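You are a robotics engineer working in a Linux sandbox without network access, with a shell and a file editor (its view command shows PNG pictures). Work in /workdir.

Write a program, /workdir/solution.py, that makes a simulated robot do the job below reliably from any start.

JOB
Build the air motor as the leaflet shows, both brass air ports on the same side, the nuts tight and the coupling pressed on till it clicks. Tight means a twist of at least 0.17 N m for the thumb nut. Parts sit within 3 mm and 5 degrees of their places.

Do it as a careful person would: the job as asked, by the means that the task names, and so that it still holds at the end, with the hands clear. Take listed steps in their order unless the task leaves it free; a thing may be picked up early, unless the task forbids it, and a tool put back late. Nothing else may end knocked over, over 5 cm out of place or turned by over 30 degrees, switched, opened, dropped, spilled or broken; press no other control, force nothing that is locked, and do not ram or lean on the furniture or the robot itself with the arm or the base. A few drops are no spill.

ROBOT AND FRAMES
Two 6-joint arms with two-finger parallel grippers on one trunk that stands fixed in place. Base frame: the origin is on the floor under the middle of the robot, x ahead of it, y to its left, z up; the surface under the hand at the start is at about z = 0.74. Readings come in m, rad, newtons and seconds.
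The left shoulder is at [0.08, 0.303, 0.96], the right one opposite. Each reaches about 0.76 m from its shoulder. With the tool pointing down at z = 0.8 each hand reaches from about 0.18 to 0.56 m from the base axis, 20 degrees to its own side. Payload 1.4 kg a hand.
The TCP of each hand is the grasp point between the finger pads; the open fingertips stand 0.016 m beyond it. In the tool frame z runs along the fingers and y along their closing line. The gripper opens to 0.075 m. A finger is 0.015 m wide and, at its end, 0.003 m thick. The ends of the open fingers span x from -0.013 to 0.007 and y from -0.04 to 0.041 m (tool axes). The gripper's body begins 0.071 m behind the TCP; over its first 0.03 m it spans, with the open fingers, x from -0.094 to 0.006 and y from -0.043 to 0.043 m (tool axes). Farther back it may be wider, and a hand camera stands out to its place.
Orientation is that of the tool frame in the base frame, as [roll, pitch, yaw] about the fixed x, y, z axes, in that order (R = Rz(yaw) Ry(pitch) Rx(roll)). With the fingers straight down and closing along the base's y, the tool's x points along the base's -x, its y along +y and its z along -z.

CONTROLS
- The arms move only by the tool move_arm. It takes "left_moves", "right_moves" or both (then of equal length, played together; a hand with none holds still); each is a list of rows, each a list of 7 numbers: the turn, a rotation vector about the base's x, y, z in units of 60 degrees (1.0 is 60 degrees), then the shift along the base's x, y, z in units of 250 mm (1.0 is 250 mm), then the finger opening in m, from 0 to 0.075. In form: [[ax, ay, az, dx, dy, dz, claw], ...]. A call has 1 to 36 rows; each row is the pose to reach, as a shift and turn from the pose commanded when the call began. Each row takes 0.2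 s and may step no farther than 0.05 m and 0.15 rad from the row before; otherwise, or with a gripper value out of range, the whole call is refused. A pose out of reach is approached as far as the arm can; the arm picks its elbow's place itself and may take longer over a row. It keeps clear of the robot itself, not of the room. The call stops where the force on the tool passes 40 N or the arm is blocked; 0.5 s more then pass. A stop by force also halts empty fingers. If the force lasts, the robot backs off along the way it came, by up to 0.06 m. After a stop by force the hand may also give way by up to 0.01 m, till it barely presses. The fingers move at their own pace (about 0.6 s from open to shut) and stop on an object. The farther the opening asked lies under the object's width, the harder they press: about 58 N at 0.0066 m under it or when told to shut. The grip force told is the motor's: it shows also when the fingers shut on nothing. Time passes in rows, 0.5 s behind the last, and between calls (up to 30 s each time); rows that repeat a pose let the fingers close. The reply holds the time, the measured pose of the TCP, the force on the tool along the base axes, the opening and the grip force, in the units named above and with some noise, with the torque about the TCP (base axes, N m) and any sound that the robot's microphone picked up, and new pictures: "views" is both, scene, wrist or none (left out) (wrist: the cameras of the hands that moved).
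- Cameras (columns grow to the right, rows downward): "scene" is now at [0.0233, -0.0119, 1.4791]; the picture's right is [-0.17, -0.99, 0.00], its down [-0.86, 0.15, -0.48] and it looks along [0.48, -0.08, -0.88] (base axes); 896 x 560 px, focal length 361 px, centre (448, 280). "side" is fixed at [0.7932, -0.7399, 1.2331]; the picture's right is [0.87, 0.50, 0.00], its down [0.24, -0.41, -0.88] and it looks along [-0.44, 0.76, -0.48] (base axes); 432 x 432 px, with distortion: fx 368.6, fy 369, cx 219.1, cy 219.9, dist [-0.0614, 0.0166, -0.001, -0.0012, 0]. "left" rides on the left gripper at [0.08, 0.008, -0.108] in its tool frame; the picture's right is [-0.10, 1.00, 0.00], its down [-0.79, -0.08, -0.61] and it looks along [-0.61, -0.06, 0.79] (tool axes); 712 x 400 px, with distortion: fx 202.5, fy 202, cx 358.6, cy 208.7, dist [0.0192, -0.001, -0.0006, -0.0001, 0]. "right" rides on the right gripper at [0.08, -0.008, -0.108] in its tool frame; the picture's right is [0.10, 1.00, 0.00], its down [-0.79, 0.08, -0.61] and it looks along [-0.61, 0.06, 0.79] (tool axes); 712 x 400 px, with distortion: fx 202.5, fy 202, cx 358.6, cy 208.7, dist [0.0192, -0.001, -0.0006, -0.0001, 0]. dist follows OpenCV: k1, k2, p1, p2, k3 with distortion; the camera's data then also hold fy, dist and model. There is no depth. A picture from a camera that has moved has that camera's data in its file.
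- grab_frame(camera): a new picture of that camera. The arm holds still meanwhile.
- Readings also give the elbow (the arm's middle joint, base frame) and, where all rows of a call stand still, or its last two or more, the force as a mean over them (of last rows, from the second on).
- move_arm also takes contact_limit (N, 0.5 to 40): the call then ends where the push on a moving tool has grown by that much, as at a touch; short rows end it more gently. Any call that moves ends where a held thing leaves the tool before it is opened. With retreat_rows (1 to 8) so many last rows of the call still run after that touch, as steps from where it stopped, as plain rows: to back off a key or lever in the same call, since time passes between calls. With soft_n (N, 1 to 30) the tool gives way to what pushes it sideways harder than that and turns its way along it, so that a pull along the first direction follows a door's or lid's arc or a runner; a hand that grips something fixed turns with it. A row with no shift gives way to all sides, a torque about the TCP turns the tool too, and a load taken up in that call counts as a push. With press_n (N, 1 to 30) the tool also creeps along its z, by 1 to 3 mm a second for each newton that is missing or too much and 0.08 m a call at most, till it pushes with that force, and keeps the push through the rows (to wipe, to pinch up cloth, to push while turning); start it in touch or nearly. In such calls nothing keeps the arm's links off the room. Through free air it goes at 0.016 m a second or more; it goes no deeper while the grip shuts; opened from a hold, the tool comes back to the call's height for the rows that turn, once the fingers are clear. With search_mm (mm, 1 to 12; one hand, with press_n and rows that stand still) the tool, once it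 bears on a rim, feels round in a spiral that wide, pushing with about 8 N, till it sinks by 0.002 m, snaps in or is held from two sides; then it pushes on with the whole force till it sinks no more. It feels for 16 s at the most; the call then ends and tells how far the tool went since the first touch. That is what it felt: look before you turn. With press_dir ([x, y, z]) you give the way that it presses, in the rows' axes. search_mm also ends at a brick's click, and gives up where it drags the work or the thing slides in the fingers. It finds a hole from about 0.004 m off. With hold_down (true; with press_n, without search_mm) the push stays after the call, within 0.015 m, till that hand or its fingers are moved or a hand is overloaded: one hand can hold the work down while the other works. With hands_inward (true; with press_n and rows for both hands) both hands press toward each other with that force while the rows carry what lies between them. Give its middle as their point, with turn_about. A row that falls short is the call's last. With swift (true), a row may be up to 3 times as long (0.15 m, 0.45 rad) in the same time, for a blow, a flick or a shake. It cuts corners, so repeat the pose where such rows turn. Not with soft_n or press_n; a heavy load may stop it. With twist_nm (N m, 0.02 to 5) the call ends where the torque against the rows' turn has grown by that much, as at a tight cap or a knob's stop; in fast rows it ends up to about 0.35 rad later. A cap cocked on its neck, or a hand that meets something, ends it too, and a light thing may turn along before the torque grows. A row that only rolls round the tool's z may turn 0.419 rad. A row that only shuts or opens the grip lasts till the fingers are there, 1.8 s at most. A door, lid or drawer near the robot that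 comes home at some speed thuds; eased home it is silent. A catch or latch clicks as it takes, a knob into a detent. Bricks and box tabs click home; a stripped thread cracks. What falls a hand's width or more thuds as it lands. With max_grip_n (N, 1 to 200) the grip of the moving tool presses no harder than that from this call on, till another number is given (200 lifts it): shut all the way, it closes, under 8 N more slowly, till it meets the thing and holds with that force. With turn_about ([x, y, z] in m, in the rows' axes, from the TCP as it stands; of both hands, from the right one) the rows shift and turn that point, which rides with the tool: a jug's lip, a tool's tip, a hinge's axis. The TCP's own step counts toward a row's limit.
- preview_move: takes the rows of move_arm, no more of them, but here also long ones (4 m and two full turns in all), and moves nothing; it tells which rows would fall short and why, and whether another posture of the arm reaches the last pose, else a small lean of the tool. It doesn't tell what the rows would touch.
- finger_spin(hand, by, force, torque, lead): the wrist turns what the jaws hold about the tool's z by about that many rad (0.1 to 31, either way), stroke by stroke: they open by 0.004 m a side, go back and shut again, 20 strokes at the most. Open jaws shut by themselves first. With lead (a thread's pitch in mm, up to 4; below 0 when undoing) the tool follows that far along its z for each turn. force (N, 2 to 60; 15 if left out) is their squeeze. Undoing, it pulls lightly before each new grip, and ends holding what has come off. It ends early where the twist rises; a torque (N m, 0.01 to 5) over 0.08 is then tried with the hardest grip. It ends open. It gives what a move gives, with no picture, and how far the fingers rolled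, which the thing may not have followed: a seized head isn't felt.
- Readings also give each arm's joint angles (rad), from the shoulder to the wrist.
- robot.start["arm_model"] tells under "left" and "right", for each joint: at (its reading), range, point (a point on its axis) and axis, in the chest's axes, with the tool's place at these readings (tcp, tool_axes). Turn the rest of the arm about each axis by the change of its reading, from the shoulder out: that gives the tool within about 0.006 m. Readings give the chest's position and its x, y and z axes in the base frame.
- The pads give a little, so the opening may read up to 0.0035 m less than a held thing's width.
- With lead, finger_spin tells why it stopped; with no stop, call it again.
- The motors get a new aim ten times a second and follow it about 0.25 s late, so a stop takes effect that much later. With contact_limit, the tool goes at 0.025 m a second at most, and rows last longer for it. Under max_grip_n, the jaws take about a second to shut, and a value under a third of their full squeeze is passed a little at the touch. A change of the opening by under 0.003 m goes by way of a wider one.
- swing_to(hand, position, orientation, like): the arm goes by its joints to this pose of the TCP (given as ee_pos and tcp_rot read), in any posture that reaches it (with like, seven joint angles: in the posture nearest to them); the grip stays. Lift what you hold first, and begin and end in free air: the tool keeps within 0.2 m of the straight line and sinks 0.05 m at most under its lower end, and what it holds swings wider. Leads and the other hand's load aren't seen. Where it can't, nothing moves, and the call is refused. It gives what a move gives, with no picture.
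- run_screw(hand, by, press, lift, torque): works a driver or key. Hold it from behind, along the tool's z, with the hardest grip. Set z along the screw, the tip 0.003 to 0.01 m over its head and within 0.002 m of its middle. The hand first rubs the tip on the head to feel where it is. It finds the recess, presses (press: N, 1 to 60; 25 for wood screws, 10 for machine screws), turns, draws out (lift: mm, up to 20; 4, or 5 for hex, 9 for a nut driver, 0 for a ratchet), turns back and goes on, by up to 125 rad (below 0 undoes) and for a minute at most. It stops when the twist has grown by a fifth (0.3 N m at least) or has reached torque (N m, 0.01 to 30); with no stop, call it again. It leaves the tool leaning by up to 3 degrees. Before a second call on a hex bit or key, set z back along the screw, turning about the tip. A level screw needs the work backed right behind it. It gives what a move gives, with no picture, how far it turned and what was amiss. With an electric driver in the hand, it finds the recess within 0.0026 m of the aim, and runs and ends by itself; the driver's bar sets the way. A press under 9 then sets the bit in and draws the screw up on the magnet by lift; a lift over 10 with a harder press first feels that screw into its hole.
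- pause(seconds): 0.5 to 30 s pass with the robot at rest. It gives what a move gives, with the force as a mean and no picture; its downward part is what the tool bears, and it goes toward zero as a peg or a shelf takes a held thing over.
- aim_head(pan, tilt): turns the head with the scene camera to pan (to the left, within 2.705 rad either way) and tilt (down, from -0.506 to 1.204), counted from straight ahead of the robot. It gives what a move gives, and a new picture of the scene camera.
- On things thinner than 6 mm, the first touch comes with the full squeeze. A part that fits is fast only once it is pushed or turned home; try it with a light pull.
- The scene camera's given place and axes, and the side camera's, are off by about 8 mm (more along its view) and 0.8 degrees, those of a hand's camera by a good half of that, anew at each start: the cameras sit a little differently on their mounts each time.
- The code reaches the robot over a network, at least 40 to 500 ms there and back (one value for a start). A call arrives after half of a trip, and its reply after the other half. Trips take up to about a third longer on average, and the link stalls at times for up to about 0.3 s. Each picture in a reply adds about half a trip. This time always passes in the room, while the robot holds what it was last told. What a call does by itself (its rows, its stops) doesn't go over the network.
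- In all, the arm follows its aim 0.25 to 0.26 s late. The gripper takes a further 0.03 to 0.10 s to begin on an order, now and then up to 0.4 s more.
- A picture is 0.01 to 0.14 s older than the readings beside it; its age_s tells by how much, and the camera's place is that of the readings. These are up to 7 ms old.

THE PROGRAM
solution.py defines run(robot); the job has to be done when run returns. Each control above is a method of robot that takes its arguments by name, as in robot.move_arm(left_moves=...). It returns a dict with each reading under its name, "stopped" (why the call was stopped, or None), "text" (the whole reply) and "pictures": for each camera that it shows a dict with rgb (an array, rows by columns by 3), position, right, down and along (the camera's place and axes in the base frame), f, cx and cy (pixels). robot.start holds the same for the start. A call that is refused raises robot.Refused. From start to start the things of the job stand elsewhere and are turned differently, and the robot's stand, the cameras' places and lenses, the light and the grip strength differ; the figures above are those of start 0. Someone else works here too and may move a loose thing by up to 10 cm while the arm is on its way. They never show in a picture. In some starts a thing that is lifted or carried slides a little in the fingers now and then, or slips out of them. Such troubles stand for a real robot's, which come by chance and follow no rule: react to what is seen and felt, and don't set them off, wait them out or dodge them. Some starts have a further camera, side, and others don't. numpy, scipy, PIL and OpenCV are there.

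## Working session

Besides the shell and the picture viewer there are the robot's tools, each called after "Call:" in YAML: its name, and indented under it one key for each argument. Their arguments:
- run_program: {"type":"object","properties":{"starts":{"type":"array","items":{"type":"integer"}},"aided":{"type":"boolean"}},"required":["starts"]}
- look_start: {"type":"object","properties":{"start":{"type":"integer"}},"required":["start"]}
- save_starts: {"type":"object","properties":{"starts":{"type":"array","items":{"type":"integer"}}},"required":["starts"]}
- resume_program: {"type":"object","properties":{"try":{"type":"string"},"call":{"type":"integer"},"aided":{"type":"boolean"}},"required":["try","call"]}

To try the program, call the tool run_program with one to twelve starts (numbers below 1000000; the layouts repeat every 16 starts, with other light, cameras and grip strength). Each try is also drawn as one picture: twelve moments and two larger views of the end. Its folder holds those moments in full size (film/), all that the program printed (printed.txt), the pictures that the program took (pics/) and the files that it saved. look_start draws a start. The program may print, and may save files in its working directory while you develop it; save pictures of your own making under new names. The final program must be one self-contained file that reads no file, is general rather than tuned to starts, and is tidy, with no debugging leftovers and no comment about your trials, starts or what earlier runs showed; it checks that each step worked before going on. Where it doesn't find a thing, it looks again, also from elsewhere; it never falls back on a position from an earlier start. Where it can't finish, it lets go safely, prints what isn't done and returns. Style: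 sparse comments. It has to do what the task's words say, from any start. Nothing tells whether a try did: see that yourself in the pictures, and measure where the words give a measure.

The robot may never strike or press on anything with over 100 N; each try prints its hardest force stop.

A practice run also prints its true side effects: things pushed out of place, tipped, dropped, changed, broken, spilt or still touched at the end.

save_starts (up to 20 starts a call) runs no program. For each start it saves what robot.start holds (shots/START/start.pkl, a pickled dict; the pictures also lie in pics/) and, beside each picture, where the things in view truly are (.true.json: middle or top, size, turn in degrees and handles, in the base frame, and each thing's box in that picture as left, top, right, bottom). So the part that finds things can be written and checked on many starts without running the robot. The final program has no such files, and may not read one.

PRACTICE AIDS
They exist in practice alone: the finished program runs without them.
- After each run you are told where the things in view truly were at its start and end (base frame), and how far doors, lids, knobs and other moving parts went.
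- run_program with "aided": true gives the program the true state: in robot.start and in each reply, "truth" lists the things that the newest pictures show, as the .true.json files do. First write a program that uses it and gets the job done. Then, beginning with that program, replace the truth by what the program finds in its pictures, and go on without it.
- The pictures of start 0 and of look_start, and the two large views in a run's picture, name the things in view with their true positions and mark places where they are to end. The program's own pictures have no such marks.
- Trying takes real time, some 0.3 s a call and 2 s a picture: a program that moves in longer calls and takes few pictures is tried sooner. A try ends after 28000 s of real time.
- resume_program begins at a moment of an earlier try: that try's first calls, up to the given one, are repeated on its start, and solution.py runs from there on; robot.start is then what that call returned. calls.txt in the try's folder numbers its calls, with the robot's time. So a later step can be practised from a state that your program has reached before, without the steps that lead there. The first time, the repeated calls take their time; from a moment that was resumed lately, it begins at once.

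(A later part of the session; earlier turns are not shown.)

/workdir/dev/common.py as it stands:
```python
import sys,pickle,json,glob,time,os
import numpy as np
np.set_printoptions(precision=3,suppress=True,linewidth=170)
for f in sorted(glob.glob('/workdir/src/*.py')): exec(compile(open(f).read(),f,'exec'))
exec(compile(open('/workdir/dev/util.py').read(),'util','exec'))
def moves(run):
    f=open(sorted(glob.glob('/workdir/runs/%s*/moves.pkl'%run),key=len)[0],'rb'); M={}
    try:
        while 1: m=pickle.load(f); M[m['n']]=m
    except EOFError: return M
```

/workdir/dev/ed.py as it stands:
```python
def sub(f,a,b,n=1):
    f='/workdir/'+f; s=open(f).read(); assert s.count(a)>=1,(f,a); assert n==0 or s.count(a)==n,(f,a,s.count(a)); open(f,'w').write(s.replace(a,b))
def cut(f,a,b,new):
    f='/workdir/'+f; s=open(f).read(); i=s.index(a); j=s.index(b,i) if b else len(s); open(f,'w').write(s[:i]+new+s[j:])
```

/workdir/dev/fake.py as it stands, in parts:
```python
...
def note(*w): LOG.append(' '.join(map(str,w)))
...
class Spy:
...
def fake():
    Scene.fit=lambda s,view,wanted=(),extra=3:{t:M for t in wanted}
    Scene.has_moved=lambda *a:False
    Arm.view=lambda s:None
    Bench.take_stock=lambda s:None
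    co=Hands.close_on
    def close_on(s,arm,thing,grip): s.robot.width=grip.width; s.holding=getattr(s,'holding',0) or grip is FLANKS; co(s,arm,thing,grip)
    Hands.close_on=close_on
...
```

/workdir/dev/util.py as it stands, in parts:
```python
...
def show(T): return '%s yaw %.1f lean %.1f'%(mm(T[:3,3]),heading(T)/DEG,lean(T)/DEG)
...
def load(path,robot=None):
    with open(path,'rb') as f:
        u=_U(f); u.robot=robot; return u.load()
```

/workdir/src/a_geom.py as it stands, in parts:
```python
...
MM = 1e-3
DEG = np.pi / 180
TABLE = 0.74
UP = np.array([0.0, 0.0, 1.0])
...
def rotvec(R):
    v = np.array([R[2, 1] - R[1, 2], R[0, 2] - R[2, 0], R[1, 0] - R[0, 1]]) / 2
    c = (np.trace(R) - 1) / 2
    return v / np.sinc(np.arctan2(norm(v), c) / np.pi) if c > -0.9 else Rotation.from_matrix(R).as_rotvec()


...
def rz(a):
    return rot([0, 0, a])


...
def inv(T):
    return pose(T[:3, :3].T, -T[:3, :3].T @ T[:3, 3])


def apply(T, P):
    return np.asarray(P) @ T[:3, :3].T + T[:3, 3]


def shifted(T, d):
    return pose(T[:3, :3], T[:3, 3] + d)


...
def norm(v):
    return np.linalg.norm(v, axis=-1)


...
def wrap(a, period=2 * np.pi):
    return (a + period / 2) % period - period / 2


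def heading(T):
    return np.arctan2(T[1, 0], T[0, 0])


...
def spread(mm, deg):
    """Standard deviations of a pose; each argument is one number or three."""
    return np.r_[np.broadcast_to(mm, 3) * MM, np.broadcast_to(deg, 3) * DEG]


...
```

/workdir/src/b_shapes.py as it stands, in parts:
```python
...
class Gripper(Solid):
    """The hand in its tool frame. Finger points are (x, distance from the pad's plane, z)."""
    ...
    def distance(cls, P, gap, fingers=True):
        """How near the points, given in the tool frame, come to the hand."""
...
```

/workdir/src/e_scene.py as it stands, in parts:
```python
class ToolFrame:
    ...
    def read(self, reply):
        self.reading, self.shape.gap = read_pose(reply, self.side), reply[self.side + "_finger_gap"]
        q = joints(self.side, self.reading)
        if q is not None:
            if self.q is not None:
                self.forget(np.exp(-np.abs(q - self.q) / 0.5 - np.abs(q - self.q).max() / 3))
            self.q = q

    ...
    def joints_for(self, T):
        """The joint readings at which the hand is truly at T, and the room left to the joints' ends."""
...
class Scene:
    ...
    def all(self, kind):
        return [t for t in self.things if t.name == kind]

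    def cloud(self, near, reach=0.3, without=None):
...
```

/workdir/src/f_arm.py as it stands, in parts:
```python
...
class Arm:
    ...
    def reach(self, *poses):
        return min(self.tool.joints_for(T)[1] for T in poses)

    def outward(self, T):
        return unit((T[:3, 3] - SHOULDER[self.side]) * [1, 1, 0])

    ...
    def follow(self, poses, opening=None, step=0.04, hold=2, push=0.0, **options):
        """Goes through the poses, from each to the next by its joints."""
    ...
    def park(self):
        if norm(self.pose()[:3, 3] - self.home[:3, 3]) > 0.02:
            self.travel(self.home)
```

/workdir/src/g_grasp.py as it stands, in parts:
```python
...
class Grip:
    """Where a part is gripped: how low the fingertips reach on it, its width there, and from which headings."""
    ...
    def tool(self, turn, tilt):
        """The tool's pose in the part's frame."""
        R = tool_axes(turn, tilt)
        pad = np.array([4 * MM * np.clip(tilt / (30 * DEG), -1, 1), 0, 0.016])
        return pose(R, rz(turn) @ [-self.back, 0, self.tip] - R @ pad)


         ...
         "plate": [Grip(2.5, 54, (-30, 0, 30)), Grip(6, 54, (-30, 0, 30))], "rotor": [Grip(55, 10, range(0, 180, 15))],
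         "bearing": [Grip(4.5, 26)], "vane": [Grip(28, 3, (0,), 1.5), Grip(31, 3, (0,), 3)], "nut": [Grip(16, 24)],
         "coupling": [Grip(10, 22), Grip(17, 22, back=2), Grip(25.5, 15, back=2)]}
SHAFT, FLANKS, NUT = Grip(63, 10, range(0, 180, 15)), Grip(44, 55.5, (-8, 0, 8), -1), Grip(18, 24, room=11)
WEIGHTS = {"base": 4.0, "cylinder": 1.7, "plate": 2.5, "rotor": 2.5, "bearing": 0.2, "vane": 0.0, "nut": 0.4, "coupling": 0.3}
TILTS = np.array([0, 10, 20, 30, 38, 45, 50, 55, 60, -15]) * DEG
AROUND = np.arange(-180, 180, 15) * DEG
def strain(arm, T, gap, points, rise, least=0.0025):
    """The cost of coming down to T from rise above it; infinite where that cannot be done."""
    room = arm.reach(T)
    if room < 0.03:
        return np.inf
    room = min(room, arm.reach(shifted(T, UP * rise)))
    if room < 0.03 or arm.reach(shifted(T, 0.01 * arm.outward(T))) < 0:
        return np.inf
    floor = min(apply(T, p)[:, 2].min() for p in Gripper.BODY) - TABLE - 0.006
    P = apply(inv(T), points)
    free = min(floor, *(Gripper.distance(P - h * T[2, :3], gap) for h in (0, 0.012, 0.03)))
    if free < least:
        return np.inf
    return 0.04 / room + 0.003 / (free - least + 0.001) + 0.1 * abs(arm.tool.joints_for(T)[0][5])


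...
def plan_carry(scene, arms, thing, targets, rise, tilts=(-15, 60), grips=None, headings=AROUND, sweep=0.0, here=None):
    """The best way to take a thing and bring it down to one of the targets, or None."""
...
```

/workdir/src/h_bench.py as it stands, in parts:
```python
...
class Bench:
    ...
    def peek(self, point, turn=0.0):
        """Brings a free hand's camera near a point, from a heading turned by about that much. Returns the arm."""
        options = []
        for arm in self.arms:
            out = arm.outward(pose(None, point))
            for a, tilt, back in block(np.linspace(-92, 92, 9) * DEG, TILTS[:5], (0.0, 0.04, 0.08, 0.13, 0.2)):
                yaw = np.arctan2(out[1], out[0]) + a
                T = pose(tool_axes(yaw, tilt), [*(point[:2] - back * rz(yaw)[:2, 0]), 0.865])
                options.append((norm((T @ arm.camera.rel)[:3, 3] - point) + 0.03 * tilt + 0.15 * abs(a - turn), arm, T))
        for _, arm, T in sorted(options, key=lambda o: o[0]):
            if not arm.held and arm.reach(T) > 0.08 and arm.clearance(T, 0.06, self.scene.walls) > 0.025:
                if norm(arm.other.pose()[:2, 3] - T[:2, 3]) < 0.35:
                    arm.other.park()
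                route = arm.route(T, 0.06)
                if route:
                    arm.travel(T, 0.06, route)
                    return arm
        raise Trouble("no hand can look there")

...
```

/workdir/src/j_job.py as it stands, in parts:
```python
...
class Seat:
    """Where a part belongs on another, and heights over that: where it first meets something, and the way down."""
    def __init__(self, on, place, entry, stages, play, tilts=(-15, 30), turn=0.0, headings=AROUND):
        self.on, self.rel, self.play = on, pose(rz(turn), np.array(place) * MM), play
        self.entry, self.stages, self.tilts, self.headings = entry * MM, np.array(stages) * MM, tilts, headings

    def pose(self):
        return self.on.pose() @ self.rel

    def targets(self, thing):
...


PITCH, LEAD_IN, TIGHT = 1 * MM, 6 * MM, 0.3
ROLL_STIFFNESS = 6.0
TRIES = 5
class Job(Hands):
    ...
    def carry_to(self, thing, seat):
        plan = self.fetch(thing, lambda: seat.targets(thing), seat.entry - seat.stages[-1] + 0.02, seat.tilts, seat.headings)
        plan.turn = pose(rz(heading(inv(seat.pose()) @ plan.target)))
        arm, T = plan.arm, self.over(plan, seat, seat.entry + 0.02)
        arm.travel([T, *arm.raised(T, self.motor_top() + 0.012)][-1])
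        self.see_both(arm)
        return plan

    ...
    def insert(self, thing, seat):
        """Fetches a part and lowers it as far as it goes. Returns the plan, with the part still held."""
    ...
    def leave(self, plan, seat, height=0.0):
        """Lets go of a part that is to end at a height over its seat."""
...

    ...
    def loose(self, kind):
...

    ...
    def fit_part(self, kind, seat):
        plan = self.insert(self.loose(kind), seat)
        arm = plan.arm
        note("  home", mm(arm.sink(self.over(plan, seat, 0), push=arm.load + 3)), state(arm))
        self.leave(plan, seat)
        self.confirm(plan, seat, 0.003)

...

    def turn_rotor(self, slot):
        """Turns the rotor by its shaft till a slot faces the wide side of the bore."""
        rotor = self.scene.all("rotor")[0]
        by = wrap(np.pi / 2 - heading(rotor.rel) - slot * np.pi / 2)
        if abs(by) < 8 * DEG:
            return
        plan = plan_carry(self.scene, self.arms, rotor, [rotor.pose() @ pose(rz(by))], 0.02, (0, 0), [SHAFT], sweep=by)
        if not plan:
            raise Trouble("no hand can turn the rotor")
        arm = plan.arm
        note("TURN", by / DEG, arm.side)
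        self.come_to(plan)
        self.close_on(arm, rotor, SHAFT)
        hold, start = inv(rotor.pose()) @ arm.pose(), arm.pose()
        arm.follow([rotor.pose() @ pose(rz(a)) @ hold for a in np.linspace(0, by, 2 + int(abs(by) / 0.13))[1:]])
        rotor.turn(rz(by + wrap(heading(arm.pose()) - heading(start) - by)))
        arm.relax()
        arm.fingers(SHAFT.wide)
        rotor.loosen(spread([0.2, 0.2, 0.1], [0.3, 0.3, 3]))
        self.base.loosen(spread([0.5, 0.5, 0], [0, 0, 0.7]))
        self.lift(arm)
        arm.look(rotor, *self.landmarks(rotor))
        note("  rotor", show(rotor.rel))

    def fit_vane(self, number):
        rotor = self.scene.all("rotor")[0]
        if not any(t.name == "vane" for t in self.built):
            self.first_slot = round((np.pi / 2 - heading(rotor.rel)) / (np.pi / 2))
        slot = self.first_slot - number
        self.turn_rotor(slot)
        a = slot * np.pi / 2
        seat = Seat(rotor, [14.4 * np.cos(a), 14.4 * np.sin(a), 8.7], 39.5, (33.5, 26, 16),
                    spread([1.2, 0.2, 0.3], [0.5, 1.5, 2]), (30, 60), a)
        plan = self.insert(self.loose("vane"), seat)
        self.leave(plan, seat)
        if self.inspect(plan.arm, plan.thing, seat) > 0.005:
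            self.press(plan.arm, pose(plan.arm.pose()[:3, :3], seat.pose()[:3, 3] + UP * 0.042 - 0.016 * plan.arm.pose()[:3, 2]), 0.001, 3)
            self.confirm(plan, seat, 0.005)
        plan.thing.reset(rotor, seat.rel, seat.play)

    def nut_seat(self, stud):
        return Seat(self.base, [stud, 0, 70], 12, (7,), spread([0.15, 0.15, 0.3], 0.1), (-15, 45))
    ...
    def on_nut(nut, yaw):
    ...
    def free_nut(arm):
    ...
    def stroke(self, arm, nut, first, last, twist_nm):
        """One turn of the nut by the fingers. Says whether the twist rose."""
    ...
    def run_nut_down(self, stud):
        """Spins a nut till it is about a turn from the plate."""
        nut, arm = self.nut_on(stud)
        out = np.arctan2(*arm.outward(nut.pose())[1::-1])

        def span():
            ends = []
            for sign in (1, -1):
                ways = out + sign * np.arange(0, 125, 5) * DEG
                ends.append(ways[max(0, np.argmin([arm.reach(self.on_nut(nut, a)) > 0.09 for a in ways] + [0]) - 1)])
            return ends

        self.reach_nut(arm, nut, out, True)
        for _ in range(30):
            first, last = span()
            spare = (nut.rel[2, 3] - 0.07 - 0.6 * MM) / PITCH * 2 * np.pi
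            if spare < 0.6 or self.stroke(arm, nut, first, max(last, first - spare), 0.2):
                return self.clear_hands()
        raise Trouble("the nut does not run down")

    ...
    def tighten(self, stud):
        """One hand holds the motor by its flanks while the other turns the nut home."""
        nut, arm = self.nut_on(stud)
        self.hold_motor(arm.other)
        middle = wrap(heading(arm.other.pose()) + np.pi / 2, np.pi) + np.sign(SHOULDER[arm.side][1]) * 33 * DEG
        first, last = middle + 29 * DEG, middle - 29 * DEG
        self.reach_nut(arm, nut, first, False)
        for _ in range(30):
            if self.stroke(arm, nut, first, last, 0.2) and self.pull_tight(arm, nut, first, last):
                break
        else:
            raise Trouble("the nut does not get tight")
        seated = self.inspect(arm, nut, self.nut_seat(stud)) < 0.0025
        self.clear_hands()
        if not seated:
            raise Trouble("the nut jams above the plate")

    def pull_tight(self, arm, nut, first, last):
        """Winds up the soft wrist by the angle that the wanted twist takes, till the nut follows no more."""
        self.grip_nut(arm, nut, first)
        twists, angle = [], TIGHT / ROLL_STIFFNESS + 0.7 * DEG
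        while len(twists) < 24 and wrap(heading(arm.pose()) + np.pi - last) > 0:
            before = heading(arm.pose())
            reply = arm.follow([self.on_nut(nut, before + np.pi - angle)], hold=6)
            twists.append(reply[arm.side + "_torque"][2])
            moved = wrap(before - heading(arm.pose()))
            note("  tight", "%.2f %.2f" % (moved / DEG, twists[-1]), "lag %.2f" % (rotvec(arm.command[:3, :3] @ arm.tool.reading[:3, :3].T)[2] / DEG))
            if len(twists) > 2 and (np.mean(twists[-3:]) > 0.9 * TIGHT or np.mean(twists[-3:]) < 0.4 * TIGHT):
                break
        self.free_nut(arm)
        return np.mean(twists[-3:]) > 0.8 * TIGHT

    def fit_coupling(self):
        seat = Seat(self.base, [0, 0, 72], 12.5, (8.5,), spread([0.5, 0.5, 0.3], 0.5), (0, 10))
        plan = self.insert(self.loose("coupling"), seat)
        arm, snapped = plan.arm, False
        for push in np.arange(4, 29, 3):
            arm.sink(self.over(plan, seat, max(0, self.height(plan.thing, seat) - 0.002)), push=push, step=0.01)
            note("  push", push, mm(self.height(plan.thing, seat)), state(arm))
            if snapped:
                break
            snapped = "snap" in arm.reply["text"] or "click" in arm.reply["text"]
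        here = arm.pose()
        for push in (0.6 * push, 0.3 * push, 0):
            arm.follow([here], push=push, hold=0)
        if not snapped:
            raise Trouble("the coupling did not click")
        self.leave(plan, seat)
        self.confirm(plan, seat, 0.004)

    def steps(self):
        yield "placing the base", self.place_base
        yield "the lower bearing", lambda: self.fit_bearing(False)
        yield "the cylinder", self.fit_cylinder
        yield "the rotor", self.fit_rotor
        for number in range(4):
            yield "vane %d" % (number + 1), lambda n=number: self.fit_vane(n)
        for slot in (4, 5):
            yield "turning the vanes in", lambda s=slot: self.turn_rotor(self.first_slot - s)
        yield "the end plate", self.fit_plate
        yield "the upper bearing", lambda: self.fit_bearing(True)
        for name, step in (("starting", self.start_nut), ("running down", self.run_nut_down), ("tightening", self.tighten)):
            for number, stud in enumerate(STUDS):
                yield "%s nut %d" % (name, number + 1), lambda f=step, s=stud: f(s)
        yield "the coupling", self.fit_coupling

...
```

```bash
cd /workdir; cat dev/ed.py; python3 - <<'E'
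exec(open('dev/ed.py').read())
sub('f_arm','''        return min(self.tool.joints_for(T)[1] for T in poses)
''','''        """The room left to the joints' ends and to the other arm's side of the bench."""
        return min(min(self.tool.joints_for(T)[1], 3 * (np.sign(self.home[1, 3]) * T[1, 3] + 0.22)) for T in poses)
''')
sub('h_bench','''                options.append((norm((T @ arm.camera.rel)[:3, 3] - point) + 0.03 * tilt + 0.15 * abs(a - turn), arm, T))
''','''                across = max(0, -np.sign(arm.home[1, 3]) * T[1, 3])
                options.append((norm((T @ arm.camera.rel)[:3, 3] - point) + 0.03 * tilt + 0.15 * abs(a - turn) + across, arm, T))
''')
sub('h_bench','''                if norm(arm.other.pose()[:2, 3] - T[:2, 3]) < 0.35:
                    arm.other.park()
''','''                arm.other.park()
''')
sub('j_job','PITCH, LEAD_IN, TIGHT = 1 * MM, 6 * MM, 0.3\nROLL_STIFFNESS = 6.0','PITCH, LEAD_IN, TIGHT = 1 * MM, 6 * MM, 0.44\nROLL_STIFFNESS = 7.0')
cut('j_job','        twists, angle = [], TIGHT','    def fit_coupling','''        twists, angle = [], TIGHT / ROLL_STIFFNESS + 0.9 * DEG
        while len(twists) < 30 and wrap(heading(arm.pose()) + np.pi - last) > 0:
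            reply = arm.follow([self.on_nut(nut, heading(arm.pose()) + np.pi - angle)], hold=4)
            twists.append(reply[arm.side + "_torque"][2])
            note("  tight %.1f %.2f" % (heading(arm.pose()) / DEG, twists[-1]), "holder", reply[arm.other.side + "_torque"][2], "lag %.2f" % (rotvec(arm.command[:3, :3] @ arm.tool.reading[:3, :3].T)[2] / DEG))
            if len(twists) > 2 and (np.mean(twists[-2:]) > TIGHT or max(twists[-3:]) < 0.55 * TIGHT):
                break
        self.free_nut(arm)
        return np.mean(twists[-2:]) > 0.9 * TIGHT

''')
sub('j_job','if self.stroke(arm, nut, first, last, 0.2) and','if self.stroke(arm, nut, first, last, 0.28) and')
sub('j_job','max(last, first - spare), 0.2):','max(last, first - spare), 0.28):')
E
grep -n "def fit_coupling" -B3 src/j_job.py
cat > w/v10.py <<'E'
exec(open('/workdir/dev/fake.py').read().split("if __name__")[0])
job=load(glob.glob('runs/030_start10/ck*.pkl')[0],Spy())
sc=job.scene
print(show(sc.all('vane rack')[0].pose()))
for v in sc.all('vane'):
  print(show(v.pose()))
  pts=sc.cloud(v.pose()[:3,3],0.3,v)
  for g in (Grip(28,3,(0,),1.5),Grip(31,3,(0,),3)):
    for tilt in (45,50,55,60,65,70):
      for arm in job.arms:
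        for turn in g.turns:
          T=v.pose()@g.tool(turn,tilt*DEG)
          r=arm.reach(T)
          if r>-0.1:
            P=apply(inv(T),pts)
            print('  tip',g.tip,tilt,arm.side,round(turn/DEG),'reach %.3f up %.3f out %.3f'%(r,arm.reach(shifted(T,UP*0.025)),arm.reach(shifted(T,0.01*arm.outward(T)))),'floor %.4f'%(min(apply(T,p)[:,2].min() for p in Gripper.BODY)-TABLE),'free %.4f'%min(Gripper.distance(P-h*T[2,:3],g.wide) for h in (0,0.012,0.03)),arm.tool.joints_for(T)[0])
E
python3 w/v10.py
```

```text
def sub(f,a,b,n=1):
    f='/workdir/'+f; s=open(f).read(); assert s.count(a)>=1,(f,a); assert n==0 or s.count(a)==n,(f,a,s.count(a)); open(f,'w').write(s.replace(a,b))
def cut(f,a,b,new):
    f='/workdir/'+f; s=open(f).read(); i=s.index(a); j=s.index(b,i) if b else len(s); open(f,'w').write(s[:i]+new+s[j:])
351-        self.free_nut(arm)
352-        return np.mean(twists[-3:]) > 0.8 * TIGHT
353-
354:    def fit_coupling(self):
[661.8, 77.9, 740.0] yaw 44.4 lean 0.1
[703.8, 34.9, 746.0] yaw 44.4 lean 0.1
  tip 0.028 65 right 0 reach 0.059 up 0.100 out -1.000 floor -0.0044 free 0.0125 [0.389 1.557 0.419 0.108 0.37  0.164]
  tip 0.028 70 right 0 reach 0.320 up 0.355 out 0.075 floor -0.0163 free 0.0119 [ 0.382  1.469  0.68  -0.157  0.388  0.135]
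  tip 0.031 65 right 0 reach 0.118 up 0.146 out -1.000 floor -0.0014 free 0.0147 [0.388 1.522 0.479 0.084 0.37  0.164]
  tip 0.031 70 right 0 reach 0.349 up 0.380 out 0.134 floor -0.0133 free 0.0144 [ 0.381  1.45   0.709 -0.166  0.389  0.135]
[675.9, 63.5, 746.0] yaw 44.4 lean 0.5
  tip 0.028 60 right 0 reach 0.073 up 0.080 out -1.000 floor 0.0079 free 0.0117 [0.457 1.516 0.433 0.218 0.299 0.152]
  tip 0.028 65 right 0 reach 0.369 up 0.385 out 0.167 floor -0.0043 free 0.0115 [ 0.451  1.408  0.729 -0.059  0.316  0.13 ]
  tip 0.028 70 right 0 reach 0.515 up 0.540 out 0.377 floor -0.0162 free 0.0116 [ 0.446  1.377  0.875 -0.265  0.331  0.106]
  tip 0.031 60 right 0 reach 0.126 up 0.127 out -1.000 floor 0.0109 free 0.0137 [0.456 1.484 0.487 0.197 0.299 0.153]
  tip 0.031 65 right 0 reach 0.394 up 0.408 out 0.208 floor -0.0013 free 0.0142 [ 0.45   1.39   0.754 -0.066  0.316  0.13 ]
  tip 0.031 70 right 0 reach 0.536 up 0.559 out 0.403 floor -0.0132 free 0.0140 [ 0.445  1.361  0.896 -0.27   0.331  0.106]
[647.9, 92.1, 746.0] yaw 44.3 lean 0.4
  tip 0.028 60 right 0 reach 0.363 up 0.367 out 0.157 floor 0.0072 free 0.0117 [0.522 1.378 0.723 0.052 0.24  0.117]
  tip 0.028 65 right 0 reach 0.540 up 0.554 out 0.407 floor -0.0049 free 0.0112 [ 0.518  1.33   0.9   -0.165  0.253  0.1  ]
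  tip 0.028 70 right 0 reach 0.654 up 0.677 out 0.545 floor -0.0168 free 0.0115 [ 0.514  1.316  1.014 -0.355  0.265  0.081]
  tip 0.031 55 right 0 reach 0.027 up -0.018 out -1.000 floor 0.0226 free 0.0134 [0.527 1.503 0.388 0.351 0.225 0.133]
  tip 0.031 60 right 0 reach 0.388 up 0.389 out 0.198 floor 0.0102 free 0.0143 [0.522 1.36  0.748 0.045 0.24  0.118]
  tip 0.031 65 right 0 reach 0.559 up 0.571 out 0.431 floor -0.0019 free 0.0134 [ 0.517  1.314  0.92  -0.169  0.254  0.1  ]
  tip 0.031 70 right 0 reach 0.672 up 0.693 out 0.566 floor -0.0138 free 0.0139 [ 0.513  1.301  1.033 -0.359  0.265  0.081]
[619.8, 120.7, 746.0] yaw 44.3 lean 0.2
  tip 0.028 45 left 0 reach 0.152 up 0.056 out -1.000 floor 0.0449 free 0.0112 [-0.483  1.346  0.513  0.995  0.77   1.141]
  tip 0.028 50 left 0 reach 0.307 up 0.262 out 0.064 floor 0.0324 free 0.0120 [-0.507  1.288  0.668  0.868  0.857  1.137]
  tip 0.028 55 left 0 reach 0.414 up 0.386 out 0.250 floor 0.0200 free 0.0115 [-0.53   1.257  0.774  0.76   0.944  1.125]
  tip 0.028 55 right 0 reach 0.239 up 0.227 out -1.000 floor 0.0200 free 0.0115 [0.595 1.405 0.6   0.232 0.167 0.095]
  tip 0.028 60 left 0 reach 0.499 up 0.483 out 0.365 floor 0.0076 free 0.0109 [-0.552  1.24   0.859  0.653  1.03   1.105]
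  tip 0.028 60 right 0 reach 0.485 up 0.489 out 0.337 floor 0.0076 free 0.0109 [ 0.591  1.319  0.846 -0.016  0.178  0.084]
  tip 0.028 65 left 0 reach 0.420 up 0.420 out 0.422 floor -0.0046 free 0.0117 [-0.572  1.232  0.932  0.538  1.116  1.072]
  tip 0.028 65 right 0 reach 0.636 up 0.648 out 0.523 floor -0.0046 free 0.0117 [ 0.588  1.284  0.996 -0.22   0.188  0.072]
  tip 0.028 70 left 0 reach 0.336 up 0.337 out 0.339 floor -0.0165 free 0.0121 [-0.59   1.231  1.002  0.401  1.2    1.017]
  tip 0.028 70 right 0 reach 0.739 up 0.760 out 0.641 floor -0.0165 free 0.0121 [ 0.585  1.277  1.099 -0.404  0.196  0.059]
  tip 0.031 45 left 0 reach 0.153 up 0.051 out -1.000 floor 0.0479 free 0.0129 [-0.486  1.34   0.513  1.003  0.771  1.144]
  tip 0.031 50 left 0 reach 0.308 up 0.260 out 0.065 floor 0.0354 free 0.0135 [-0.51   1.282  0.668  0.877  0.858  1.14 ]
  tip 0.031 55 left 0 reach 0.414 up 0.384 out 0.250 floor 0.0230 free 0.0144 [-0.533  1.251  0.774  0.769  0.945  1.129]
  tip 0.031 55 right 0 reach 0.270 up 0.256 out -1.000 floor 0.0230 free 0.0144 [0.594 1.384 0.631 0.222 0.168 0.096]
  tip 0.031 60 left 0 reach 0.499 up 0.481 out 0.366 floor 0.0106 free 0.0132 [-0.554  1.234  0.859  0.663  1.031  1.11 ]
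  tip 0.031 60 right 0 reach 0.506 up 0.507 out 0.364 floor 0.0106 free 0.0132 [ 0.591  1.303  0.866 -0.021  0.178  0.085]
  tip 0.031 65 left 0 reach 0.419 up 0.419 out 0.421 floor -0.0016 free 0.0139 [-0.574  1.226  0.933  0.548  1.117  1.077]
  tip 0.031 65 right 0 reach 0.653 up 0.664 out 0.543 floor -0.0016 free 0.0139 [ 0.587  1.27   1.013 -0.223  0.188  0.072]
  tip 0.031 70 left 0 reach 0.335 up 0.335 out 0.337 floor -0.0135 free 0.0146 [-0.592  1.224  1.002  0.413  1.201  1.023]
  tip 0.031 70 right 0 reach 0.756 up 0.775 out 0.660 floor -0.0135 free 0.0146 [ 0.584  1.263  1.116 -0.406  0.197  0.059]Traceback (most recent call last):
  File "<stdin>", line 2, in <module>
  File "<string>", line 2, in sub
FileNotFoundError: [Errno 2] No such file or directory: '/workdir/f_arm'
```

```bash
cd /workdir; cat > dev/ed.py <<'E'
def _p(f): return '/workdir/'+(f if '.' in f else 'src/'+f+'.py')
def sub(f,a,b,n=1):
    f=_p(f); s=open(f).read(); assert s.count(a)>=1,(f,a); assert n==0 or s.count(a)==n,(f,a,s.count(a)); open(f,'w').write(s.replace(a,b))
def cut(f,a,b,new):
    f=_p(f); s=open(f).read(); i=s.index(a); j=s.index(b,i) if b else len(s); open(f,'w').write(s[:i]+new+s[j:])
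E
python3 - <<'E'
exec(open('dev/ed.py').read())
sub('f_arm','''        return min(self.tool.joints_for(T)[1] for T in poses)
''','''        """The room left to the joints' ends and to the other arm's side of the bench."""
        return min(min(self.tool.joints_for(T)[1], 3 * (np.sign(self.home[1, 3]) * T[1, 3] + 0.22)) for T in poses)
''')
sub('h_bench','''                options.append((norm((T @ arm.camera.rel)[:3, 3] - point) + 0.03 * tilt + 0.15 * abs(a - turn), arm, T))
''','''                across = max(0, -np.sign(arm.home[1, 3]) * T[1, 3])
                options.append((norm((T @ arm.camera.rel)[:3, 3] - point) + 0.03 * tilt + 0.15 * abs(a - turn) + across, arm, T))
''')
sub('h_bench','''                if norm(arm.other.pose()[:2, 3] - T[:2, 3]) < 0.35:
                    arm.other.park()
''','''                arm.other.park()
''')
sub('j_job','PITCH, LEAD_IN, TIGHT = 1 * MM, 6 * MM, 0.3\nROLL_STIFFNESS = 6.0','PITCH, LEAD_IN, TIGHT = 1 * MM, 6 * MM, 0.44\nROLL_STIFFNESS = 7.0')
cut('j_job','        twists, angle = [], TIGHT','    def fit_coupling','''        twists, angle = [], TIGHT / ROLL_STIFFNESS + 0.9 * DEG
        while len(twists) < 30 and wrap(heading(arm.pose()) + np.pi - last) > 0:
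            reply = arm.follow([self.on_nut(nut, heading(arm.pose()) + np.pi - angle)], hold=4)
            twists.append(reply[arm.side + "_torque"][2])
            note("  tight %.1f %.2f" % (heading(arm.pose()) / DEG, twists[-1]), "holder", reply[arm.other.side + "_torque"][2], "lag %.2f" % (rotvec(arm.command[:3, :3] @ arm.tool.reading[:3, :3].T)[2] / DEG))
            if len(twists) > 2 and (np.mean(twists[-2:]) > TIGHT or max(twists[-3:]) < 0.55 * TIGHT):
                break
        self.free_nut(arm)
        return np.mean(twists[-2:]) > 0.9 * TIGHT

''')
sub('j_job','if self.stroke(arm, nut, first, last, 0.2) and','if self.stroke(arm, nut, first, last, 0.28) and')
sub('j_job','max(last, first - spare), 0.2):','max(last, first - spare), 0.28):')
sub('j_job','(30, 60), a)','(30, 63), a)')
sub('g_grasp','[0, 10, 20, 30, 38, 45, 50, 55, 60, -15]','[0, 10, 20, 30, 38, 45, 50, 55, 60, 62.5, -15]')
sub('g_grasp','''"vane": [Grip(28, 3, (0,), 1.5), Grip(31, 3, (0,), 3)], "nut": [Grip(16, 24)],
''','''"nut": [Grip(16, 24)],
         "vane": [Grip(28, 3, (0,), 1.5), Grip(31, 3, (0,), 3), Grip(31.5, 3, (-6, 6), 3)],
''')
sub('g_grasp','''    if room < 0.03 or arm.reach(shifted(T, 0.01 * arm.outward(T))) < 0:
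        return np.inf
    floor = min(apply(T, p)[:, 2].min() for p in Gripper.BODY) - TABLE - 0.006
''','''    if room < 0.03 or arm.reach(shifted(T, 0.004 * arm.outward(T))) < 0:
        return np.inf
    stretched = arm.reach(shifted(T, 0.012 * arm.outward(T))) < 0
    floor = min(apply(T, p)[:, 2].min() for p in Gripper.BODY) - TABLE - 0.002
''')
sub('g_grasp','return 0.04 / room + 0.003 / (free - least + 0.001) +','return 0.04 / room + stretched + (floor < 0.007) + 0.003 / (free - least + 0.001) +')
E
ls runs/030_start{3,6,9,10,13}/ck*.pkl
CK="runs/030_start10/ck*.pkl runs/031_start1/ck32.pkl runs/032_start2/ck23.pkl runs/032_start4/ck26.pkl runs/032_start5/ck25.pkl"
CK2="runs/032_start7/ck34.pkl runs/032_start8/ck24.pkl runs/032_start11/ck32.pkl runs/032_start14/ck25.pkl runs/032_start15/ck29.pkl"
export OMP_NUM_THREADS=1 OPENBLAS_NUM_THREADS=1
python3 dev/fake.py $CK > w/f1.txt 2>&1 & python3 dev/fake.py $CK2 > w/f2.txt 2>&1; wait; cat w/f1.txt w/f2.txt
```

```text
runs/030_start10/ck26.pkl
runs/030_start13/ck30.pkl
runs/030_start3/ck31.pkl
runs/030_start6/ck27.pkl
runs/030_start9/ck35.pkl
030_start10 FAILED vane 1: Trouble('no hand can bring the vane to its place') 5s cpu, 143s, 89 calls [340.0, 0.0] baL0 beL0 cyL1 roL0 relays 0
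031_start1 ok 23s cpu, 1057s, 567 calls [320.0, -40.0] baL20 beL0 cyL0 roL0 vaR30 vaR30 vaR30 vaR30 plR10 beL27 nuR10 nuL20 coL30 coL10 relays 1
032_start2 ok 20s cpu, 1056s, 565 calls [340.0, 0.0] plL0 baL10 beL0 cyL10 roL20 vaR30 vaR30 vaR30 vaR30 plL0 beL0 nuR0 nuL38 coL0 relays 0
032_start4 ok 22s cpu, 1039s, 551 calls [340.0, 0.0] baR38 beL0 cyL0 roL0 vaR30 vaR30 vaR30 vaR30 plR0 beL0 nuR0 nuR10 coL0 relays 0
032_start5 ok 21s cpu, 1014s, 547 calls [340.0, 0.0] baL0 beL0 cyL1 roL0 vaR30 vaR30 vaR30 vaR30 plL10 beL0 nuL38 nuL10 coL0 relays 0
032_start7 ok 27s cpu, 1043s, 565 calls [340.0, 0.0] baL38 beL0 cyL20 roL0 vaR30 vaR30 vaR30 vaR30 plR0 beL0 nuR10 nuR20 coL38 coL0 relays 1
032_start8 ok 22s cpu, 1034s, 551 calls [320.0, 0.0] baL0 beL0 cyR0 roL10 vaR30 vaR30 vaR30 vaR30 plR0 beL10 nuR10 nuR30 coR0 relays 0
032_start11 ok 22s cpu, 1023s, 551 calls [340.0, 0.0] baR0 beL0 cyL0 roL10 vaR30 vaR30 vaR30 vaR30 plR30 beL0 nuL10 nuR10 coL0 relays 0
032_start14 ok 21s cpu, 1022s, 549 calls [340.0, -20.0] baL0 beL0 cyL0 roL0 vaR30 vaR30 vaR30 vaR30 plR0 beL0 nuR10 nuR10 coL0 relays 0
032_start15 ok 26s cpu, 1057s, 567 calls [340.0, 0.0] plR0 baL10 beL0 cyL10 roL0 vaR30 vaR30 vaR30 vaR30 plR0 beL18 nuL10 nuR30 coL10 relays 0
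```

```bash
cd /workdir; for s in 2 4 5 7 8 11 14 15; do echo == $s; grep -A16 "survey" runs/032_start$s/dev.log | grep -vE "CHECKPOINT|look|PICK|vane \[" | cut -c12-150; done | head -110
```

```text
== 2
     cylinder [543.3, 447.6, 739.9] yaw -132.5 lean 0.2 port 77 Ecy[-0.7, -1.3, -0.1] z0-40 y-0
     plate [327.1, 23.4, 740.0] yaw 160.1 lean 0.1 port 0 Epl[-5.9, -1.6, -0.0] z0-14 y-1
     nut [626.3, 16.7, 740.0] yaw -0.0 lean 0.0 port 0 Enu[-5.7, -3.3, -0.0] z0-26
     nut [344.0, -125.1, 740.0] yaw 0.0 lean 0.0 port 0 Enu[-7.0, -3.1, 0.0] z0-26
     coupling [604.7, 292.1, 740.1] yaw 0.0 lean 0.0 port 0 Eco[-2.3, -2.9, 0.1] z0-32
     bearing [521.5, 242.5, 765.8] yaw 0.0 lean 0.0 port 0 Ebe[-3.5, -2.5, -0.2] z26-34
     bearing [522.0, 292.8, 766.0] yaw 0.0 lean 0.0 port 0 Ebe[-3.0, -2.2, 0.0] z26-34
     bearing rack [522.2, 298.1, 740.0] yaw -0.5 lean 0.1 port 0 
     vane rack [513.9, -113.9, 740.0] yaw -0.3 lean 0.0 port 0 
     base [481.0, 129.2, 740.0] yaw -140.9 lean 0.2 port 68 Eba[-4.8, -1.8, -0.0] z0-82 y-1
     rotor [577.7, 173.9, 739.8] yaw 15.8 lean 0.2 port 0 Ero[-3.4, -3.1, -0.6] z0-77 y-0
== 4
     cylinder [369.5, 157.0, 739.9] yaw -71.9 lean 0.1 port 68 Ecy[1.0, 0.5, -0.1] z0-40 y0
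     plate [428.1, -51.2, 740.0] yaw 15.6 lean 0.1 port 0 Epl[1.1, -0.2, -0.0] z0-14 y-0
     nut [436.1, -252.7, 740.0] yaw -0.0 lean 0.0 port 0 Enu[0.1, -1.7, 0.0] z0-26
     nut [267.3, -66.0, 740.0] yaw -0.0 lean 0.0 port 0 Enu[0.3, -0.0, 0.0] z0-26
     coupling [411.8, 347.5, 740.1] yaw 0.0 lean 0.0 port 0 Eco[1.8, 1.5, 0.1] z0-32
     bearing [526.6, 193.9, 766.0] yaw 0.1 lean 0.0 port 0 Ebe[1.6, -0.1, 0.0] z26-34
     bearing [526.7, 144.8, 766.0] yaw 0.0 lean 0.0 port 0 Ebe[1.7, -0.2, -0.0] z26-34
     bearing rack [527.0, 200.0, 740.0] yaw -0.2 lean 0.1 port 0 
     vane rack [520.9, -211.6, 739.9] yaw -0.0 lean 0.1 port 0 
     base [548.3, 24.1, 740.0] yaw 18.2 lean 0.1 port 88 Eba[1.7, -0.3, -0.0] z0-82 y-1
     rotor [383.1, 284.2, 739.9] yaw 49.0 lean 0.1 port 0 Ero[2.0, 1.1, -0.5] z0-77 y-0
== 5
     cylinder [301.3, 410.1, 740.0] yaw -7.1 lean 0.6 port 73 Ecy[-2.0, 5.4, -0.1] z0-40 y-0
     plate [333.1, 127.1, 740.1] yaw 117.6 lean 0.2 port 0 Epl[-0.9, 5.1, 0.1] z0-14 y1
     nut [574.1, 230.5, 740.0] yaw -0.0 lean 0.0 port 0 Enu[-0.9, 5.5, -0.0] z0-26
     nut [603.3, 8.1, 740.0] yaw 0.0 lean 0.0 port 0 Enu[-0.7, 5.1, -0.0] z0-26
     coupling [585.8, 394.1, 740.1] yaw 0.0 lean 0.0 port 0 Eco[-1.2, 6.1, 0.1] z0-32
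     bearing [519.4, 441.5, 756.0] yaw 0.0 lean 0.0 port 0 Ebe[-1.6, 5.5, 0.0] z16-24
     bearing [523.5, 350.6, 766.0] yaw 0.0 lean 0.0 port 0 Ebe[-1.5, 5.6, -0.0] z26-34
     bearing rack [523.5, 405.7, 740.1] yaw -0.0 lean 0.3 port 0 
     vane rack [519.5, -5.2, 740.1] yaw 0.2 lean 0.1 port 0 
     base [404.8, 251.6, 739.9] yaw 79.2 lean 0.5 port 39 Eba[-1.7, 5.0, -0.1] z0-82 y0
     rotor [258.1, 235.8, 739.9] yaw 34.2 lean 0.2 port 0 Ero[-1.9, 4.7, -0.5] z0-77 y-12
== 7
     cylinder [539.2, 105.0, 739.9] yaw -1.9 lean 0.1 port 188 Ecy[-2.8, -1.5, -0.1] z0-40 y-1
     plate [403.5, -202.6, 740.0] yaw 77.4 lean 0.0 port 0 Epl[-5.5, -1.6, -0.0] z0-14 y-1
     nut [471.0, -292.7, 740.0] yaw -0.0 lean 0.0 port 0 Enu[-6.0, -1.7, -0.0] z0-26
     nut [611.1, -365.0, 740.0] yaw 0.0 lean 0.0 port 0 Enu[-5.9, -3.0, 0.0] z0-26
     coupling [684.8, 224.7, 740.1] yaw -0.0 lean 0.0 port 0 Eco[-1.2, -2.3, 0.1] z0-32
     bearing [522.7, 279.5, 756.0] yaw 0.0 lean 0.0 port 0 Ebe[-1.3, -1.5, 0.0] z16-24
     bearing [522.8, 193.9, 766.0] yaw 0.0 lean 0.0 port 0 Ebe[-2.2, -1.1, -0.0] z26-34
     bearing rack [523.3, 249.1, 740.0] yaw -0.5 lean 0.2 port 0 
     vane rack [515.2, -162.2, 740.0] yaw -0.4 lean 0.1 port 0 
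     base [500.3, -6.5, 740.0] yaw -161.7 lean 0.1 port 186 Eba[-4.2, -1.2, -0.0] z0-82 y-1
     rotor [360.6, 329.0, 739.9] yaw 72.6 lean 0.1 port 0 Ero[-1.5, -0.0, -0.5] z0-77 y-0
== 8
     cylinder [423.3, -62.5, 739.9] yaw -51.0 lean 0.2 port 101 Ecy[-3.9, 3.5, -0.1] z0-40 y-0
     plate [410.2, -289.5, 739.9] yaw 144.8 lean 0.2 port 0 Epl[-3.8, 2.5, -0.1] z0-14 y-0
     nut [496.5, -204.5, 740.0] yaw -0.0 lean 0.0 port 0 Enu[-3.5, 2.5, -0.0] z0-26
     nut [622.7, -119.5, 740.0] yaw -0.0 lean 0.0 port 0 Enu[-4.3, 2.5, 0.0] z0-26
     coupling [360.5, 66.8, 740.0] yaw 0.0 lean 0.1 port 0 Eco[-3.5, 3.8, 0.0] z0-32
     bearing [571.6, 199.2, 765.9] yaw 0.0 lean 0.0 port 0 Ebe[-3.4, 4.2, -0.1] z26-34
     bearing [571.6, 248.9, 766.0] yaw 0.1 lean 0.0 port 0 Ebe[-3.4, 3.9, -0.0] z26-34
     bearing rack [571.6, 254.3, 740.0] yaw 0.0 lean 0.1 port 0 
     vane rack [566.3, -157.4, 740.0] yaw 0.1 lean 0.1 port 0 
     base [418.2, 253.5, 739.9] yaw 56.4 lean 0.3 port 39 Eba[-3.4, 4.6, -0.1] z0-82 y0
     rotor [533.4, 120.1, 739.8] yaw 36.0 lean 0.1 port 0 Ero[-3.7, 4.0, -0.6] z0-77 y0
== 11
     cylinder [435.1, 87.5, 739.9] yaw -44.4 lean 0.1 port 95 Ecy[1.0, -1.6, -0.1] z0-40 y-0
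     plate [610.6, -337.8, 739.9] yaw 78.3 lean 0.1 port 0 Epl[1.6, -1.9, -0.1] z0-14 y0
     nut [364.5, -394.2, 740.0] yaw -0.0 lean 0.0 port 0 Enu[0.5, -2.2, -0.0] z0-26
     nut [472.6, -2.5, 740.0] yaw -0.0 lean 0.0 port 0 Enu[0.6, -1.5, -0.0] z0-26
     coupling [341.4, 370.0, 740.1] yaw 0.0 lean 0.0 port 0 Eco[0.4, 0.0, 0.1] z0-32
     bearing [523.8, 219.2, 756.0] yaw 0.0 lean 0.0 port 0 Ebe[0.8, -0.8, 0.0] z16-24
     bearing [527.9, 168.1, 756.0] yaw 0.0 lean 0.0 port 0 Ebe[0.9, -0.9, -0.0] z16-24
     bearing rack [525.6, 199.1, 740.0] yaw 0.1 lean 0.1 port 0 
     vane rack [521.0, -211.9, 739.9] yaw 0.1 lean 0.1 port 0 
     base [387.3, -144.4, 740.0] yaw -14.9 lean 0.0 port 34 Eba[0.9, -1.9, -0.0] z0-82 y0
     rotor [532.9, 88.9, 739.9] yaw 38.6 lean 0.1 port 0 Ero[0.8, -1.2, -0.5] z0-77 y-0
== 14
     cylinder [319.5, 193.1, 739.7] yaw -87.5 lean 0.5 port 59 Ecy[-3.9, -4.8, -0.3] z0-40 y-1
     plate [340.3, 75.6, 739.9] yaw 170.4 lean 0.1 port 0 Epl[-4.7, -5.4, -0.1] z0-14 y-1
     nut [447.1, -186.9, 740.0] yaw -0.0 lean 0.0 port 0 Enu[-5.9, -5.9, -0.0] z0-26
     nut [428.7, -65.3, 740.0] yaw -0.0 lean 0.1 port 0 Enu[-5.3, -5.3, 0.0] z0-26
     coupling [613.0, 246.7, 740.1] yaw 0.0 lean 0.0 port 0 Eco[-4.0, -6.3, 0.1] z0-32
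     bearing [520.7, 239.0, 766.0] yaw 0.1 lean 0.0 port 0 Ebe[-4.3, -6.0, -0.0] z26-34
     bearing [520.5, 189.3, 765.9] yaw 0.0 lean 0.0 port 0 Ebe[-4.5, -5.7, -0.1] z26-34
     bearing rack [520.8, 244.4, 739.9] yaw -0.1 lean 0.2 port 0 
     vane rack [514.5, -166.2, 739.9] yaw 0.0 lean 0.1 port 0 
     base [489.4, 71.5, 739.8] yaw 124.3 lean 0.1 port 70 Eba[-5.3, -5.7, -0.2] z0-82 y-1
     rotor [422.7, 263.9, 739.9] yaw 29.0 lean 0.2 port 0 Ero[-4.4, -5.1, -0.5] z0-77 y0
== 15
     cylinder [376.6, 285.9, 739.8] yaw 171.2 lean 0.4 port 67 Ecy[-13.0, 1.4, -0.2] z0-40 y1
     plate [366.8, -9.7, 739.9] yaw 162.1 lean 0.1 port 0 Epl[-10.2, 0.3, -0.1] z0-14 y0
     nut [372.9, -79.4, 740.0] yaw 0.0 lean 0.0 port 0 Enu[-9.1, -0.4, -0.0] z0-26
     nut [594.3, -133.9, 740.0] yaw -0.0 lean 0.0 port 0 Enu[-9.7, 2.1, 0.0] z0-26
     coupling [450.7, 219.9, 740.0] yaw 0.0 lean 0.0 port 0 Eco[-12.3, 1.9, 0.0] z0-32
     bearing [512.4, 247.1, 766.0] yaw 0.1 lean 0.0 port 0 Ebe[-12.6, 2.1, -0.0] z26-34
     bearing [514.6, 312.4, 761.1] yaw -2.7 lean 28.3 port 0 Ebe[-13.0, 2.2, -0.3] z15-35 t27
     bearing rack [511.9, 301.9, 739.9] yaw -179.5 lean 0.1 port 0 
     vane rack [510.6, -109.0, 740.0] yaw 0.6 lean 0.0 port 0 
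     base [492.5, 49.9, 739.9] yaw -0.5 lean 0.1 port 149 Eba[-10.5, 1.4, -0.1] z0-82 y0
     rotor [416.9, 402.5, 739.9] yaw 15.1 lean 0.2 port 0 Ero[-13.2, 1.4, -0.5] z0-77 y0
```

```bash
cd /workdir; python3 - <<'E'
exec(open('dev/ed.py').read())
sub('j_job','''tilts, headings

    def pose''','''tilts, headings
        self.rise = self.entry - self.stages[-1] + 0.02

    def pose''')
sub('j_job','seat.entry - seat.stages[-1] + 0.02, seat.tilts, seat.headings)','seat.rise, seat.tilts, seat.headings)')
sub('j_job','''    def turn_rotor(self, slot):
        """Turns the rotor by its shaft till a slot faces the wide side of the bore."""
        rotor = self.scene.all("rotor")[0]
        by = wrap(np.pi / 2 - heading(rotor.rel) - slot * np.pi / 2)
        if abs(by) < 8 * DEG:
''','''    def turn_for(self, slot):
        """The turn of the rotor that brings a slot to the wide side of the bore."""
        return wrap(np.pi / 2 - heading(self.scene.all("rotor")[0].rel) - slot * np.pi / 2)

    def turn_rotor(self, by):
        rotor = self.scene.all("rotor")[0]
        if abs(by) < 8 * DEG:
''')
cut('j_job','    def fit_vane(self, number):','        self.leave(plan, seat)\n        if self.inspect','''    def fit_vane(self, number):
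        rotor, vane = self.scene.all("rotor")[0], self.loose("vane")
        if not any(t.name == "vane" for t in self.built):
            self.first_slot = round(self.turn_for(0) / (np.pi / 2))
        slot = self.first_slot - number
        a = slot * np.pi / 2
        seat = Seat(rotor, [14.4 * np.cos(a), 14.4 * np.sin(a), 8.7], 39.5, (33.5, 26, 16),
                    spread([1.2, 0.2, 0.3], [0.5, 1.5, 2]), (30, 63), a)

        def reached(by):
            turn = rotor.pose() @ pose(rz(by)) @ inv(rotor.pose())
            return plan_carry(self.scene, self.arms, vane, [turn @ T for T in seat.targets(vane)], seat.rise, seat.tilts)

        turns = wrap(self.turn_for(slot) + np.array([0, 20, -20, 35, -35, 48, -48]) * DEG)
        self.turn_rotor(next((by for by in turns if reached(by - 5 * DEG) and reached(by + 5 * DEG)), turns[0]))
        plan = self.insert(vane, seat)
''')
sub('j_job','lambda s=slot: self.turn_rotor(self.first_slot - s)','lambda s=slot: self.turn_rotor(self.turn_for(self.first_slot - s))')
E
export OMP_NUM_THREADS=1 OPENBLAS_NUM_THREADS=1
python3 dev/fake.py runs/030_start10/ck26.pkl -v 2>&1 | cut -c1-200 | head -50
```

```text
Traceback (most recent call last):
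  File "/workdir/dev/fake.py", line 43, in play
    for name,step in job.steps(): note('STEP',name); job.attempt(step)
                                                     ~~~~~~~~~~~^^^^^^
  File "/workdir/src/j_job.py", line 402, in attempt
    return step()
  File "/workdir/src/j_job.py", line 385, in <lambda>
    yield "vane %d" % (number + 1), lambda n=number: self.fit_vane(n)
                                                     ~~~~~~~~~~~~~^^^
  File "/workdir/src/j_job.py", line 237, in fit_vane
    plan = self.insert(vane, seat)
  File "/workdir/src/j_job.py", line 88, in insert
    plan = self.carry_to(thing, seat)
  File "/workdir/src/j_job.py", line 41, in carry_to
    plan = self.fetch(thing, lambda: seat.targets(thing), seat.rise, seat.tilts, seat.headings)
  File "/workdir/src/i_hands.py", line 154, in fetch
    raise Trouble("no hand can bring the %s to its place" % thing.name)
Trouble: no hand can bring the vane to its place
030_start10 FAILED vane 4: Trouble('no hand can bring the vane to its place') 11s cpu, 315s, 196 calls [340.0, 0.0] baL0 beL0 cyL1 roL0 vaL38 vaR60 vaR62 relays 0
STEP placing the base
PICK base left 0.59 [419.1, 10.0, 761.0] yaw -151.5 lean 179.7 [340.0, 0.0, 761.0] yaw 57.0 lean 180.0
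STEP the lower bearing
PICK bearing left 1.63 [416.5, 335.3, 786.5] yaw -180.0 lean 180.0 [334.0, 3.3, 772.5] yaw 90.1 lean 180.0
INSPECT bearing True [0.0, 0.0, 0.0] yaw 180.0 lean 0.0
STEP the cylinder
PICK cylinder left 0.72 [330.4, 198.0, 772.0] yaw -158.8 lean 179.3 [334.0, 3.3, 788.0] yaw 57.1 lean 180.0
INSPECT cylinder True [0.0, 0.0, 0.0] yaw -0.0 lean 0.0
STEP the rotor
PICK rotor left 0.76 [493.3, 296.6, 810.7] yaw 170.2 lean 179.7 [334.0, 3.3, 818.3] yaw 165.1 lean 180.0
INSPECT rotor True [0.0, 0.0, 0.0] yaw -90.0 lean 0.0
STEP vane 1
TURN -19.999994530832062 left
PICK vane left 3.42 [612.1, 114.7, 792.5] yaw -141.8 lean 141.9 [311.7, 12.4, 818.6] yaw 154.1 lean 142.0
INSPECT vane True [0.0, 0.0, 0.0] yaw 180.0 lean 0.0
STEP vane 2
TURN 144.9999586517969 left
PICK vane right 5.05 [638.2, 82.7, 785.4] yaw -136.2 lean 119.8 [311.3, -12.6, 811.5] yaw -144.9 lean 120.0
INSPECT vane True [0.0, 0.0, 0.0] yaw 180.0 lean 0.0
STEP vane 3
TURN 103.00031480957882 left
PICK vane right 6.97 [665.1, 52.8, 787.9] yaw -136.4 lean 117.6 [314.2, -18.8, 813.9] yaw -131.9 lean 117.5
INSPECT vane True [0.0, 0.0, 0.0] yaw 180.0 lean 0.0
STEP vane 4
TURN 41.99995989136943 right
TROUBLE no hand can bring the vane to its place
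```

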